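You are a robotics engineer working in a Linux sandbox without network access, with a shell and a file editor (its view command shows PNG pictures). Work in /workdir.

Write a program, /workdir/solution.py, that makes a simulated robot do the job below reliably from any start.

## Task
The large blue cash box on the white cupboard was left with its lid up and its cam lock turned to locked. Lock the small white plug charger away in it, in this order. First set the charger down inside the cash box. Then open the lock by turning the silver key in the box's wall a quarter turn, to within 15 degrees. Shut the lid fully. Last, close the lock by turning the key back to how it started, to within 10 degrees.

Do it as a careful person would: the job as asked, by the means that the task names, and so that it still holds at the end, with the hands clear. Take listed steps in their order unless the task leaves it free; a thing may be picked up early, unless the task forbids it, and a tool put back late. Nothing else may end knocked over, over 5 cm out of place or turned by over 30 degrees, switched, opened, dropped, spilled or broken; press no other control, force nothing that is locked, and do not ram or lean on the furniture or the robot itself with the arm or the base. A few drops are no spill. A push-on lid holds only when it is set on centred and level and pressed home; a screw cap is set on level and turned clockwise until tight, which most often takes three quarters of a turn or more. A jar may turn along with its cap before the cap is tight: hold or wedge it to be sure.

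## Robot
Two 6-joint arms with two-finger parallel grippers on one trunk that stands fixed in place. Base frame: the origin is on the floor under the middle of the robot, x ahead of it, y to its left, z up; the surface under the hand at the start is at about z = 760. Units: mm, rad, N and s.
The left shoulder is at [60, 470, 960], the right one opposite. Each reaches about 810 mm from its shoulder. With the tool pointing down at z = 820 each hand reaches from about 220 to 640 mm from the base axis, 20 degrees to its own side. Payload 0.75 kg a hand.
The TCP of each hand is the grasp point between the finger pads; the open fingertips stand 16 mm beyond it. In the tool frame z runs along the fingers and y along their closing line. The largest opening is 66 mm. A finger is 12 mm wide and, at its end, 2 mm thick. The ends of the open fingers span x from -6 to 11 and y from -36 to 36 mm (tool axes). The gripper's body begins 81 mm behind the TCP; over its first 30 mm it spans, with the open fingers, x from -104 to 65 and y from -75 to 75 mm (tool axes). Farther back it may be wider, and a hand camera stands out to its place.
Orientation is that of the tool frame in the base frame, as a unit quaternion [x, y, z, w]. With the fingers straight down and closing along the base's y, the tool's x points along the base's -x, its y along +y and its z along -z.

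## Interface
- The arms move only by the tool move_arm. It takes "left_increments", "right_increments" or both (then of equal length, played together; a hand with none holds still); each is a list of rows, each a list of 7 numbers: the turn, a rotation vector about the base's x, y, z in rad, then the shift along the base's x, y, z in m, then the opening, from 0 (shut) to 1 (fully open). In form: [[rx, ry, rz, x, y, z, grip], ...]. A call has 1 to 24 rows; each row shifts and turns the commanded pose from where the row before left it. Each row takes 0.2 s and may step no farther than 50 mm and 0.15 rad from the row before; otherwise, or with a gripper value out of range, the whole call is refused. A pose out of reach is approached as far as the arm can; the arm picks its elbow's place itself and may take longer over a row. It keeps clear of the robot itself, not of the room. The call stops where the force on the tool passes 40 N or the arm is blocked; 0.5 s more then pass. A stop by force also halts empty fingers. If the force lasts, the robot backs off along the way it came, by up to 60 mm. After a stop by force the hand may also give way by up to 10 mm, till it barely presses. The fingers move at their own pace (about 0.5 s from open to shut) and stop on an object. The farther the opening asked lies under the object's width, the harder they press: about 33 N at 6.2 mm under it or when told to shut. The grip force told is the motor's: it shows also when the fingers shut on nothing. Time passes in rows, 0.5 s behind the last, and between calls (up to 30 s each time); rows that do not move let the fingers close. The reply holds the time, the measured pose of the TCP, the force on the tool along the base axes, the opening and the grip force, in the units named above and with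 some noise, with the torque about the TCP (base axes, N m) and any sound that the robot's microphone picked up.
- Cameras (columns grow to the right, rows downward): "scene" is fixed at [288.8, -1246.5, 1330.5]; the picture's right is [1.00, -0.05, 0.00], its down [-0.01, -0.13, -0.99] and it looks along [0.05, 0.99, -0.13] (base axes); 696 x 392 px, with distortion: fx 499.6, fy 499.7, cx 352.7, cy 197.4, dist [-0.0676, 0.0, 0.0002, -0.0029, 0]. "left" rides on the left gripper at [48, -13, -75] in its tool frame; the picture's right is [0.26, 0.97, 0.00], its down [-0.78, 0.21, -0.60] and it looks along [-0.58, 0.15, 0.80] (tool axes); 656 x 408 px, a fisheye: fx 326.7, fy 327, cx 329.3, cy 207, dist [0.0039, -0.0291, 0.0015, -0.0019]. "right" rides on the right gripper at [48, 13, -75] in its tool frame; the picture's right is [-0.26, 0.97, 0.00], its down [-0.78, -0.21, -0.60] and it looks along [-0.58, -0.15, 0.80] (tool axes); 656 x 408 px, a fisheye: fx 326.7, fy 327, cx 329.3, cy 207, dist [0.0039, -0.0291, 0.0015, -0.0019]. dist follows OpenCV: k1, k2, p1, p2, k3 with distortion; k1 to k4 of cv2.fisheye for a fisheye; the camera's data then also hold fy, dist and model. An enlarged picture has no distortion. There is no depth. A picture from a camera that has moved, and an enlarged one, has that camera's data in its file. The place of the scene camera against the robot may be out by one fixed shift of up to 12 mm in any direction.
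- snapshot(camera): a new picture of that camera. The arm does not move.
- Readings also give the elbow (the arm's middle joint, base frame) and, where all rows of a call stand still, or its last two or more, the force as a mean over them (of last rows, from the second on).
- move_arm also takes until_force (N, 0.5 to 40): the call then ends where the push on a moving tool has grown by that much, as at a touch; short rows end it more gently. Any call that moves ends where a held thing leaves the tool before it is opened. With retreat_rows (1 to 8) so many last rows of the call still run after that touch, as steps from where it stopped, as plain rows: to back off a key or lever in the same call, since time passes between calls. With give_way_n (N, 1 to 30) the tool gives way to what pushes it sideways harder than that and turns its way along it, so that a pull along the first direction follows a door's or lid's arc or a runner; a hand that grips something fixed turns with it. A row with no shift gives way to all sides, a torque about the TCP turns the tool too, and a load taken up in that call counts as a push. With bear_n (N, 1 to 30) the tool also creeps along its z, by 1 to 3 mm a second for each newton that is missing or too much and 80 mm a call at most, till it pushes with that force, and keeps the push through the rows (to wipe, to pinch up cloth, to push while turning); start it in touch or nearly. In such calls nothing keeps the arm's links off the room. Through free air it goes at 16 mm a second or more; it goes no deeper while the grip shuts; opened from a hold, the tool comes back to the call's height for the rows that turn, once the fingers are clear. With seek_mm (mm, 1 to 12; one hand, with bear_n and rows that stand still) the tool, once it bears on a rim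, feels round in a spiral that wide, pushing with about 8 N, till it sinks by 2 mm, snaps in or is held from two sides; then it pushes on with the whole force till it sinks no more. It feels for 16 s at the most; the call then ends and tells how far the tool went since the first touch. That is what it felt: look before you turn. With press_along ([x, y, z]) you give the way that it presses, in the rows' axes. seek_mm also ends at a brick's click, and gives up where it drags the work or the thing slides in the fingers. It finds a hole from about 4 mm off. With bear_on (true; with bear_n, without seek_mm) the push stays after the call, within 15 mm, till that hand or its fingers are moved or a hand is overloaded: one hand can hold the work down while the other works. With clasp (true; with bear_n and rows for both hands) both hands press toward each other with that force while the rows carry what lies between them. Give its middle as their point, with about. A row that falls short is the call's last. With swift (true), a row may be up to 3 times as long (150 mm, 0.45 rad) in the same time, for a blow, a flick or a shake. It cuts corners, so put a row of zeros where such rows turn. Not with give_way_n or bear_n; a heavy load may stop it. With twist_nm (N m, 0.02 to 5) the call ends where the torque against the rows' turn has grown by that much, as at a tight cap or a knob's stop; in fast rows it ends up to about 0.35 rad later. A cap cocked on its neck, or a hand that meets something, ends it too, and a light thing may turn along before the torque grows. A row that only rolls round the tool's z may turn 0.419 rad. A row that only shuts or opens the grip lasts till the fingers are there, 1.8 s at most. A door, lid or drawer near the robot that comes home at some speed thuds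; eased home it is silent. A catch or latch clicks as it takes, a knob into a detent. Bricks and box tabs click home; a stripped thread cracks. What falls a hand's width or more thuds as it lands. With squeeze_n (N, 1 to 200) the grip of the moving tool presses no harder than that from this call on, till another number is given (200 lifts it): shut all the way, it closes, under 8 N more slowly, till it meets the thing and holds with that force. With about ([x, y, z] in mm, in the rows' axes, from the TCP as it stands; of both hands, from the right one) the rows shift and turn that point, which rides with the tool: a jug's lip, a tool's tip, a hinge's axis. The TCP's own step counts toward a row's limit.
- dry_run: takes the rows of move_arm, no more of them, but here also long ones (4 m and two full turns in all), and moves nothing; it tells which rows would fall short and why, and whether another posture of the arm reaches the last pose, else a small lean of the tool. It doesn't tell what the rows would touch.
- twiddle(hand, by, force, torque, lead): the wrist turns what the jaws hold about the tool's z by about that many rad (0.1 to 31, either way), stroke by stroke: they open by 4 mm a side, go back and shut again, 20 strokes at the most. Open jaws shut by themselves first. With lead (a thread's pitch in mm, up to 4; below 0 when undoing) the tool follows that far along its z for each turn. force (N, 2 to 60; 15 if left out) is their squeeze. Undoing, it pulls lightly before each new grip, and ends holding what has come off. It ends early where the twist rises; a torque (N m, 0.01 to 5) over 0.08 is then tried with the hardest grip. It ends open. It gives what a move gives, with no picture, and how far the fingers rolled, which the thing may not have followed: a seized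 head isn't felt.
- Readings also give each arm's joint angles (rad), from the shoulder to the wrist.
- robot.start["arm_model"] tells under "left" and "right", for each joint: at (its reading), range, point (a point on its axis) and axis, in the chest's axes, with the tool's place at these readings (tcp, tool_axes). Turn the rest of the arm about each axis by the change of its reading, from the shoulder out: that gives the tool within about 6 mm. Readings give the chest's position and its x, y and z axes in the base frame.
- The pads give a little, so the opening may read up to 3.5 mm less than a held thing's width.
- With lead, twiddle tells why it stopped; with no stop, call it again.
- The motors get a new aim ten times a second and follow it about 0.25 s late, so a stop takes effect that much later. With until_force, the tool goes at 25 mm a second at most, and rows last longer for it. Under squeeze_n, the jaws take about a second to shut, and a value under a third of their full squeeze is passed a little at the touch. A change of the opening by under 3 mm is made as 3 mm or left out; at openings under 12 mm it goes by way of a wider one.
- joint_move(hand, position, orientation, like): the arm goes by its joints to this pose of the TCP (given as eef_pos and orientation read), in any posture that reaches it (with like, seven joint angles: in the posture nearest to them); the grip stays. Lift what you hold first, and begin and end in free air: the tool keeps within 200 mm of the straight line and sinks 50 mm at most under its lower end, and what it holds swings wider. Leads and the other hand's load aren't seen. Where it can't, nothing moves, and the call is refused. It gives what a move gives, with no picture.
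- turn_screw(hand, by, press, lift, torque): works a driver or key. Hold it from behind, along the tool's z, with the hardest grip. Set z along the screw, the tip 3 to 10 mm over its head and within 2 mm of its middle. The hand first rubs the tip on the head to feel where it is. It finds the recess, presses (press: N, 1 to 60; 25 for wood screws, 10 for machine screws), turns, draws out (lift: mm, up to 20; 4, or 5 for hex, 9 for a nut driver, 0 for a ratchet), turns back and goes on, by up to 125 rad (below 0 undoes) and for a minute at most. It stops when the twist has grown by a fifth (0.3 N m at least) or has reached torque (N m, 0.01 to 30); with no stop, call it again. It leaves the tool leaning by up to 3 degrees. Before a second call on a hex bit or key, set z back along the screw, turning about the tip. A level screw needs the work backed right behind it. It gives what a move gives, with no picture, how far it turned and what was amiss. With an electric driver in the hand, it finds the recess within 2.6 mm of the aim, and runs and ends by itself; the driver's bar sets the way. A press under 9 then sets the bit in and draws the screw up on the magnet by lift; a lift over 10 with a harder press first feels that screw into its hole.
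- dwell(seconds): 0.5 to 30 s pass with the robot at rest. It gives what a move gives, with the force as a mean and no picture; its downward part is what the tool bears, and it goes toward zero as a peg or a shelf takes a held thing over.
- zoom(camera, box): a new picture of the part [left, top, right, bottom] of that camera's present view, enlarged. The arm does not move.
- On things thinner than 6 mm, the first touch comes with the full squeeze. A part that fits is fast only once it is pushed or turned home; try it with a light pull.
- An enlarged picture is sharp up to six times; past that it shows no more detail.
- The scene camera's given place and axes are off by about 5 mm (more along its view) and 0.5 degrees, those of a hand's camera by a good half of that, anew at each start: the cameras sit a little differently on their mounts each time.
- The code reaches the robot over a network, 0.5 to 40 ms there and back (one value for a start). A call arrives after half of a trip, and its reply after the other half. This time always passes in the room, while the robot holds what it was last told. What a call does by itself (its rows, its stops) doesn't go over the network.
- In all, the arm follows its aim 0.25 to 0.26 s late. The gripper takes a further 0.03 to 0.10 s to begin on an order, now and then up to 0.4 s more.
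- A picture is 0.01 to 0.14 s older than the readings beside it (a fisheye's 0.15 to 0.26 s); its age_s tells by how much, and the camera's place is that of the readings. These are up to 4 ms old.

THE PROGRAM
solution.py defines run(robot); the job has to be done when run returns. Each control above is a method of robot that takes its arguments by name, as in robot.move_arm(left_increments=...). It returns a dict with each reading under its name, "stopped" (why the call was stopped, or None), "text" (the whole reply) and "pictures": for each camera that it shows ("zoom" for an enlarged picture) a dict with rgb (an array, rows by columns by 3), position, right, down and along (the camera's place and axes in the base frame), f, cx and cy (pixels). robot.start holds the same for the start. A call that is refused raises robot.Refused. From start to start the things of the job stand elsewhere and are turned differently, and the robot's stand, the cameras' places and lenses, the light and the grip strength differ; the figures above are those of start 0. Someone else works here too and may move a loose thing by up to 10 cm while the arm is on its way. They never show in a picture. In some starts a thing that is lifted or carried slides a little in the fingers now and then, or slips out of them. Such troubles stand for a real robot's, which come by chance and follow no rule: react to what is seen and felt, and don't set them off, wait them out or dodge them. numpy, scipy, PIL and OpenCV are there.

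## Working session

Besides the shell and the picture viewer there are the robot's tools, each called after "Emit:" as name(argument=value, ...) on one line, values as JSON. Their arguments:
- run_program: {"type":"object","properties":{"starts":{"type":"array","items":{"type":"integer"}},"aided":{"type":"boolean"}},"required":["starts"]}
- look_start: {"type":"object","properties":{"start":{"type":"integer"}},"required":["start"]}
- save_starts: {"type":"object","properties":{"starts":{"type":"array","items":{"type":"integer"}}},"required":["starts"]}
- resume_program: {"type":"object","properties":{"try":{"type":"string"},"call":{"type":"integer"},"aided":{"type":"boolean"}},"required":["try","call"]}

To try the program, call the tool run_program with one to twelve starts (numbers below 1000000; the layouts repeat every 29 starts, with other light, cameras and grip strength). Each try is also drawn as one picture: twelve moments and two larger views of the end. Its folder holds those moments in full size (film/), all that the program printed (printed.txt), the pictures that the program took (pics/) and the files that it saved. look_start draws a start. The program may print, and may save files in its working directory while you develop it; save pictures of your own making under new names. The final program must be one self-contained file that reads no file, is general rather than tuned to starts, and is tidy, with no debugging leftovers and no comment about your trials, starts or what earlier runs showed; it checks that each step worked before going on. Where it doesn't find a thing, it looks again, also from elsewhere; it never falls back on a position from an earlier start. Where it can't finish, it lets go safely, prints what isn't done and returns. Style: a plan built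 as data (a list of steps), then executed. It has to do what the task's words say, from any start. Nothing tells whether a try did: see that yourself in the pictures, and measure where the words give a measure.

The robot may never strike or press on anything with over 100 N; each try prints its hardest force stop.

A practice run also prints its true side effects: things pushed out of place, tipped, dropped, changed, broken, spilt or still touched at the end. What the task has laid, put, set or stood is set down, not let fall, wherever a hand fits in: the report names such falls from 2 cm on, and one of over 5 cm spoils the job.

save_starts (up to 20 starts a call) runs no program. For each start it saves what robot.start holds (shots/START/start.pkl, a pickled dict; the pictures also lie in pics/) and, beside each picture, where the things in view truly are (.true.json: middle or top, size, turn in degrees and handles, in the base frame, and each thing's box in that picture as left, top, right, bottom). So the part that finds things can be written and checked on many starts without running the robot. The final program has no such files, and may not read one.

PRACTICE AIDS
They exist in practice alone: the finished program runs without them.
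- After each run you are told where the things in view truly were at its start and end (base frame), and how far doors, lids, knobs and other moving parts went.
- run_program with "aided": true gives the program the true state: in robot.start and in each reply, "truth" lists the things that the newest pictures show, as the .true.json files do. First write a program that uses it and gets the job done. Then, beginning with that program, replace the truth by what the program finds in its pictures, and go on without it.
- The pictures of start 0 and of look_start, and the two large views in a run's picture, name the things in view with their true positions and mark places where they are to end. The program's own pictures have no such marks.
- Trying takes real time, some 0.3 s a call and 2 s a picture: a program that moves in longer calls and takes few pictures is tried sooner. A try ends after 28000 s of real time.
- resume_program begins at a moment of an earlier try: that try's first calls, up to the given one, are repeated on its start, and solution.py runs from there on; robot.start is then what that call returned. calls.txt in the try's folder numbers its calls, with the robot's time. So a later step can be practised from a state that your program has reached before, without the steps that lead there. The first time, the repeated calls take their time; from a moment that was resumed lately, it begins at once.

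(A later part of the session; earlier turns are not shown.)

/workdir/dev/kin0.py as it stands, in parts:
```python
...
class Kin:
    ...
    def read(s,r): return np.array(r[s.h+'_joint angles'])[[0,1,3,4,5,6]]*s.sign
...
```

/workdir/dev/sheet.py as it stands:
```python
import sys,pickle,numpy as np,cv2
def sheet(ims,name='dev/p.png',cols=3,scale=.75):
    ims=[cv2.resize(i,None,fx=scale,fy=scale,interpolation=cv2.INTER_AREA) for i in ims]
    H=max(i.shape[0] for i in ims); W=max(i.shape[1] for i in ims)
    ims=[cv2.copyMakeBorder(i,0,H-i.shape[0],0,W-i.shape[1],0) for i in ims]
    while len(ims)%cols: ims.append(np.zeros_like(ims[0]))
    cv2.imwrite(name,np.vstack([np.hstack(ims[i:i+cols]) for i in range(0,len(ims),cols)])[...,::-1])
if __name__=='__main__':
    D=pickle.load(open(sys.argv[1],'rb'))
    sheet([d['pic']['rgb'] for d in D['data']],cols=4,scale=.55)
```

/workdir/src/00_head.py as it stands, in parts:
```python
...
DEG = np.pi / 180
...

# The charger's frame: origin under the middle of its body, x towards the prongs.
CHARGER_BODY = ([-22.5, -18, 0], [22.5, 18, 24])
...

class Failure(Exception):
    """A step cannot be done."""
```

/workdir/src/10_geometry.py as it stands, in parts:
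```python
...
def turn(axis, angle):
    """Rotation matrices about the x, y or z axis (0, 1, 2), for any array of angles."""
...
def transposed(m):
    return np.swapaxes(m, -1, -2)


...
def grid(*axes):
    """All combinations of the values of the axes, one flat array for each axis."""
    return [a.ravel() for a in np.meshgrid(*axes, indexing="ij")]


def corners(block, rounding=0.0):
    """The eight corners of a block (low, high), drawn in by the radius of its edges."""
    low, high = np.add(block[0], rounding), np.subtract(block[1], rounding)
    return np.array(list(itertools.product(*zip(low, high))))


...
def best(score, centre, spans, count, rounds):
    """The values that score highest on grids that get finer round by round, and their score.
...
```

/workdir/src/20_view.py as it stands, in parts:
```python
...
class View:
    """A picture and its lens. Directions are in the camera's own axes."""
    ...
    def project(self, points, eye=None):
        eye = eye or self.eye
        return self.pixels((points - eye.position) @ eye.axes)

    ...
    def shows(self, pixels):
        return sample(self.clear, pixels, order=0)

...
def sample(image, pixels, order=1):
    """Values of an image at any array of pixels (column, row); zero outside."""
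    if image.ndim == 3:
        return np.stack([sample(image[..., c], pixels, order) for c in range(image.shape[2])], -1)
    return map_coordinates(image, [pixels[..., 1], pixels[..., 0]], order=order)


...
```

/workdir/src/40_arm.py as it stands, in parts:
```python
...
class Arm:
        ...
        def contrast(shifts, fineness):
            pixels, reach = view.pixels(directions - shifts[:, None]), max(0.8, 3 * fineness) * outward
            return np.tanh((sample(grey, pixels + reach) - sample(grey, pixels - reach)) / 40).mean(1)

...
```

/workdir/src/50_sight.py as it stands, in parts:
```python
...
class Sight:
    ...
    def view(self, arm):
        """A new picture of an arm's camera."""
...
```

View /workdir/dev/p.png

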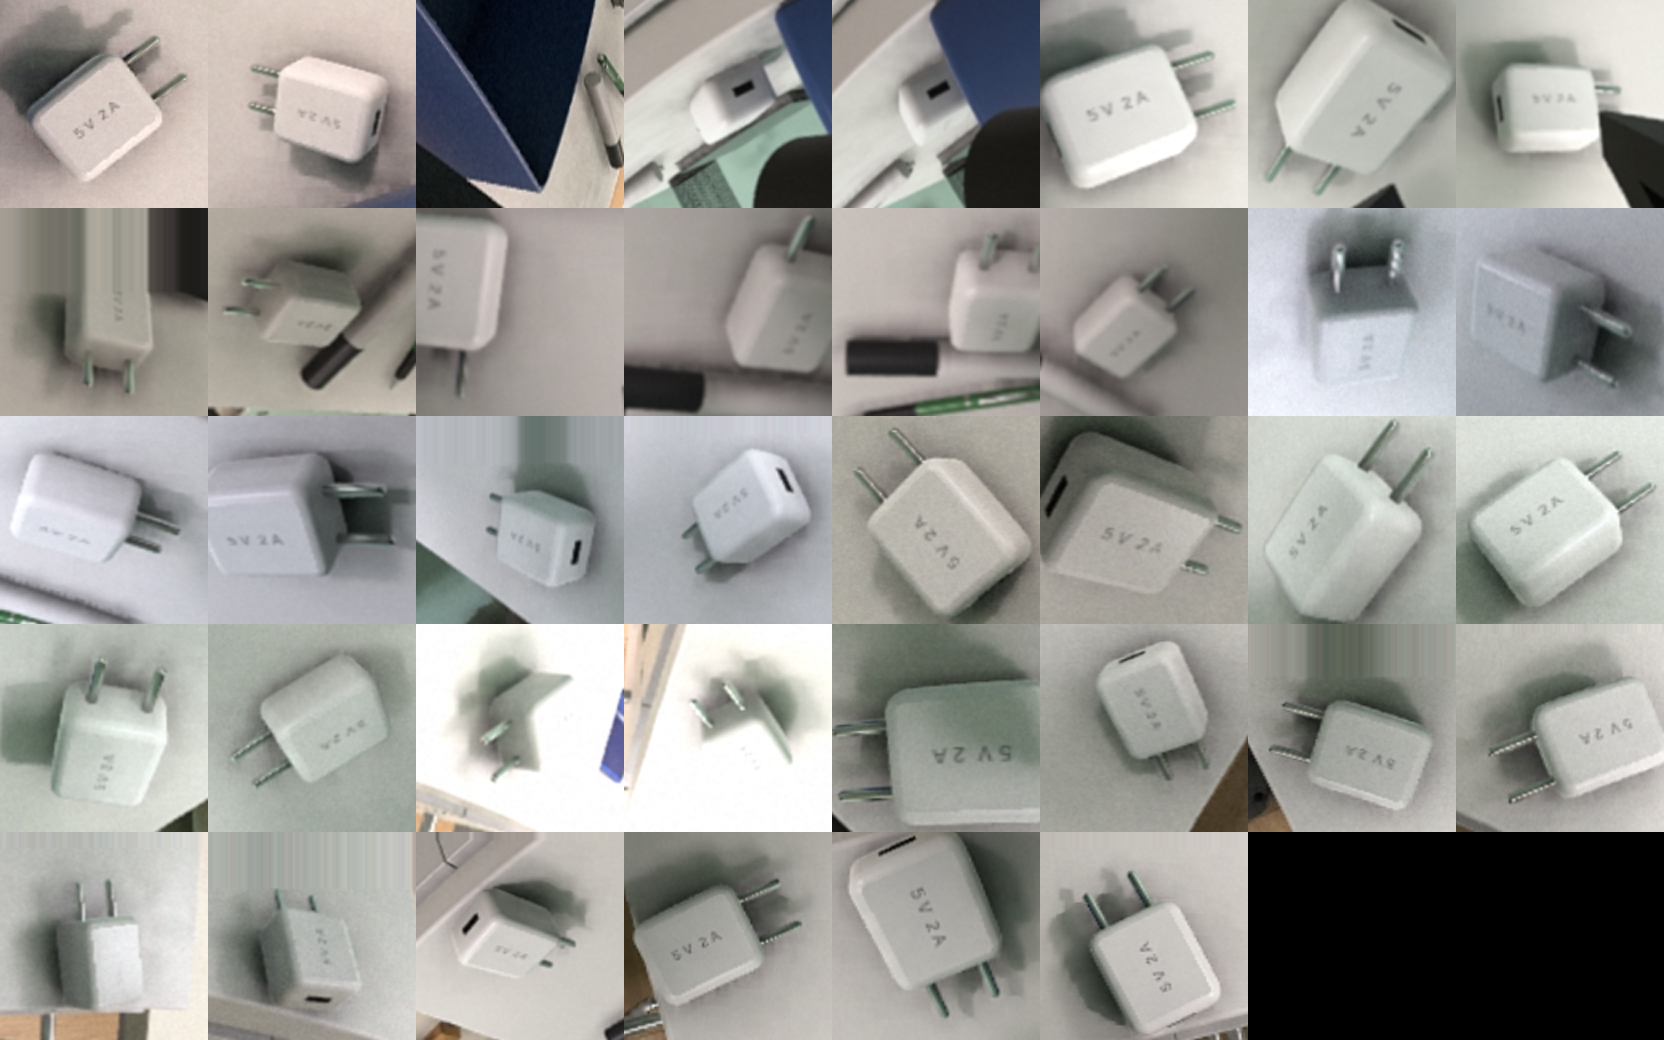

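```bash
cd /workdir; cat > src/35_charger.py <<'E'


# ---------------------------------------------------------------- the charger in a picture

Charger = namedtuple("Charger", "centre axes score")
RESTS = (np.eye(3), turn(0, np.pi / 2), turn(1, -np.pi / 2))  # flat, on its side, prongs up


def edge_field(view, blur):
    """Edges as complex numbers: the angle is twice that of the edge, the size rises to 1 with its contrast."""
    down, right = np.gradient(np.log(cv2.GaussianBlur(view.rgb.mean(2), (0, 0), 0.7) + 20))
    slope = down - 1j * right
    field = view.clear * slope ** 2 / (np.abs(slope) ** 2 + 0.008 ** 2)
    return cv2.GaussianBlur(field.real, (0, 0), blur) + 1j * cv2.GaussianBlur(field.imag, (0, 0), blur)


def edge_evidence(field, starts, ends, shift, weights):
    """How well lines between pixels (complex), shifted to their left, run along edges: -1 to 1 for each row."""
    along = (ends - starts) / (np.abs(ends - starts) + 1e-9)
    spots = (starts - 1j * shift * along)[..., None] + np.linspace(0.1, 0.9, 5) * (ends - starts)[..., None]
    rows, columns = (np.clip(np.rint(c).astype(int), 0, n - 1) for c, n in zip((spots.imag, spots.real), field.shape))
    agreement = (field[rows, columns].mean(-1) * along.conj() ** 2).real
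    weights = weights * np.abs(ends - starts)
    return (agreement * weights).sum(-1) / (weights.sum(-1) + 1e-9)


def charger_evidence(view, field, centres, axes):
    """How well the outline of the charger's body and prongs lies on edges, for rows of poses."""
    core = corners((-CHARGER_SIZE / 2, CHARGER_SIZE / 2), CHARGER_ROUNDING)
    points = centres[:, None] + np.vstack([core, *PRONGS]) @ transposed(axes)
    pixels = view.project(points) @ [1, 1j]
    starts, ends = pixels[:, BLOCK_EDGES[:, 0]], pixels[:, BLOCK_EDGES[:, 1]]
    side = ((pixels[:, None, :8] - starts[..., None]) * (ends - starts).conj()[..., None]).imag
    outline = (side.min(-1) > -3) * 1 - (side.max(-1) < 3)
    scale = view.focal[0] / np.linalg.norm(centres - view.eye.position, axis=1, keepdims=True)
    shift = np.hstack([outline * CHARGER_ROUNDING, np.tile([PRONG_RADIUS, -PRONG_RADIUS], (len(centres), 2))])
    return edge_evidence(field, np.hstack([starts, pixels[:, [8, 8, 10, 10]]]),
                         np.hstack([ends, pixels[:, [9, 9, 11, 11]]]), scale * shift, shift != 0)


def match_charger(view, spots, level, rests=RESTS):
    """The best fit of the charger, lying at that level near one of the spots (x, y), or None."""
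    pixels = view.project(np.column_stack([spots, np.full(len(spots), level + 12)]))
    colours = sample(cv2.blur(view.rgb, (7, 7)), pixels)
    white = (colours.min(1) > 60) & (colours.min(1) > 0.75 * colours.max(1))
    coarse, fine = edge_field(view, 2.5), edge_field(view, 0.8)
    spots = spots[view.shows(pixels) & white]
    if not len(spots):
        return None
    found = []
    for rest in rests:
        def poses(values):
            height = level + np.abs(rest[2]) @ CHARGER_SIZE / 2
            return np.column_stack([values[:, :2], np.full(len(values), height)]), turn(2, values[:, 2]) @ rest

        index, yaw = grid(np.arange(len(spots)), np.arange(0, 360, 15) * DEG)
        guesses = np.column_stack([spots[index], yaw])
        scores = np.concatenate([charger_evidence(view, coarse, *poses(part))
                                 for part in np.array_split(guesses, 1 + len(guesses) // 5000)])
        for guess in guesses[np.argsort(-scores)[:12]]:
            values, score = best(lambda v, _: charger_evidence(view, fine, *poses(v)), guess, [5, 5, 0.2], 7, 2)
            centres, axes = poses(values[None])
            found.append(Charger(centres[0], axes[0], score))
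    return max(found, key=lambda charger: charger.score)
E
python3 - <<'E'
s=open('/workdir/src/00_head.py').read()
a=s.index("# The charger's frame"); b=s.index('class Failure')
s=s[:a]+'''# The charger's frame: origin in the middle of its body, x towards the prongs.
CHARGER_SIZE = np.array([45.0, 36, 24])
CHARGER_ROUNDING = 3.5
PRONGS = np.array([[[25, side, 0], [39, side, 0]] for side in (-9.5, 9.5)])
PRONG_RADIUS = 1.8


'''+s[b:]
open('/workdir/src/00_head.py','w').write(s)
E
cat > dev/t_ch1.py <<'E'
exec(open('/workdir/dev/common.py').read())
def draw_ch(v,ch,im):
    core=corners((-CHARGER_SIZE/2,CHARGER_SIZE/2),1)
    p=v.project(ch.centre+np.vstack([core,*PRONGS])@ch.axes.T)
    for i,j in [*BLOCK_EDGES,(8,9),(10,11)]: cv2.line(im,tuple(np.int32(p[i]*16)),tuple(np.int32(p[j]*16)),(255,0,0),1,cv2.LINE_AA,4)
if __name__=='__main__':
  ims=[]
  for c in pickle.load(open('dev/ch.pkl','rb')):
    v=View(c['pic']); v.eye=Eye(*c['eye']); v.clear=c['clear']; p=v.project(c['c'])
    if c['tag']!='ch': continue
    spots=np.column_stack(grid(np.arange(330,720,5),np.arange(-300,160,5))).astype(float); t=time.time()
    ch=match_charger(v,spots,c['box'][2],RESTS[:1]); t=time.time()-t
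    o=match_charger(v,spots[np.linalg.norm(spots-ch.centre[:2],axis=1)>40],c['box'][2],RESTS[:1])
    near=spots[np.linalg.norm(spots-ch.centre[:2],axis=1)<20]
    e=ch.centre+8.5*ch.axes[:,0]-c['c']
    print(c['f'][14:16],c['i'],c['matched'],f'{ch.score:.2f} other {o.score:.2f}',[round(match_charger(v,near,c['box'][2],[r]).score,2) for r in RESTS[1:]],e[:2].round(),round((np.arctan2(ch.axes[1,0],ch.axes[0,0])-c['yaw'])/DEG+90)%180-90,round(t,1))
    im=c['pic']['rgb'].copy(); draw_ch(v,ch,im); ims.append(cv2.resize(cv2.getRectSubPix(im,(130,130),tuple(v.project(ch.centre))),None,fx=1.6,fy=1.6))
  sheet(ims,cols=8,scale=1)
E
python3 dev/t_ch1.py | sed 's/np.float64//g'
```

```text
0/ 4 True 0.75 other 0.40 [(0.55), (0.76)] [ 1. -2.] 0 0.5
0/ 5 True 0.65 other 0.43 [(0.48), (0.44)] [-2.  1.] 0 0.4
0/ 16 True 0.68 other 0.47 [(0.45), (0.57)] [-2.  2.] 1 0.3
0/ 17 True 0.55 other 0.49 [(0.5), (0.26)] [-103.  115.] 33 0.3
0/ 18 True 0.66 other 0.38 [(0.58), (0.33)] [ 0. -2.] 1 0.3
0/ 19 False 0.52 other 0.52 [(0.61), (0.55)] [-110.  -92.] -64 0.5
13 4 False 0.50 other 0.45 [(0.36), (0.15)] [  -9. -145.] 82 0.3
13 5 False 0.62 other 0.52 [(0.6), (0.24)] [37. 43.] 59 0.4
13 13 True 0.62 other 0.55 [(0.49), (0.71)] [-4. 23.] -2 0.3
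13 14 False 0.58 other 0.56 [(0.57), (0.21)] [44. -2.] -63 0.4
13 15 False 0.60 other 0.51 [(0.56), (0.19)] [54. -6.] -85 0.4
13 16 True 0.77 other 0.52 [(0.4), (0.41)] [ 6. -1.] 1 0.6
17 4 False 0.56 other 0.55 [(0.4), (0.07)] [  96. -127.] 74 0.4
17 5 False 0.53 other 0.46 [(0.5), (0.14)] [143. -22.] -31 0.5
17 16 True 0.77 other 0.60 [(0.57), (0.24)] [132. -39.] -10 0.6
17 17 False 0.56 other 0.53 [(0.44), (0.25)] [-2. -7.] -3 0.4
17 18 False 0.59 other 0.56 [(0.56), (0.41)] [-82. -23.] 52 0.3
17 19 True 0.63 other 0.40 [(0.44), (0.4)] [-1. -7.] 0 0.4
2/ 4 True 0.70 other 0.42 [(0.51), (0.68)] [ 1. -1.] 0 0.5
2/ 5 False 0.61 other 0.50 [(0.4), (0.37)] [-2.  0.] -1 0.4
2/ 16 True 0.67 other 0.39 [(0.53), (0.29)] [ 2. -2.] 1 0.4
2/ 17 True 0.73 other 0.45 [(0.47), (0.52)] [ 0. -2.] 1 0.4
2/ 18 True 0.59 other 0.38 [(0.43), (0.33)] [-3. -0.] 1 0.4
2/ 19 False 0.68 other 0.67 [(0.58), (0.4)] [ 2. -4.] 1 0.6
25 4 False 0.54 other 0.41 [(0.29), (0.08)] [ 121. -130.] 27 0.4
25 5 False 0.53 other 0.50 [(0.56), (0.27)] [153.  53.] -73 0.6
25 16 False 0.67 other 0.45 [(0.43), (0.59)] [-2. -8.] 1 0.3
25 17 False 0.64 other 0.55 [(0.34), (0.53)] [ -4. -10.] -1 0.6
25 18 False 0.66 other 0.41 [(0.49), (0.78)] [-3. -8.] 1 0.3
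25 19 False 0.64 other 0.47 [(0.43), (0.58)] [ -2. -13.] -3 0.2
9/ 4 False 0.63 other 0.48 [(0.58), (0.3)] [-23. -22.] -6 0.3
9/ 5 False 0.52 other 0.53 [(0.54), (0.22)] [  61. -120.] 43 0.3
9/ 13 False 0.54 other 0.51 [(0.42), (0.26)] [160. -15.] 61 0.8
9/ 14 False 0.85 other 0.49 [(0.56), (0.69)] [-4.  1.] -4 0.3
9/ 15 False 0.70 other 0.64 [(0.38), (0.54)] [-4.  0.] -5 0.4
9/ 16 True 0.80 other 0.41 [(0.48), (0.61)] [-7. -0.] 1 0.4
```

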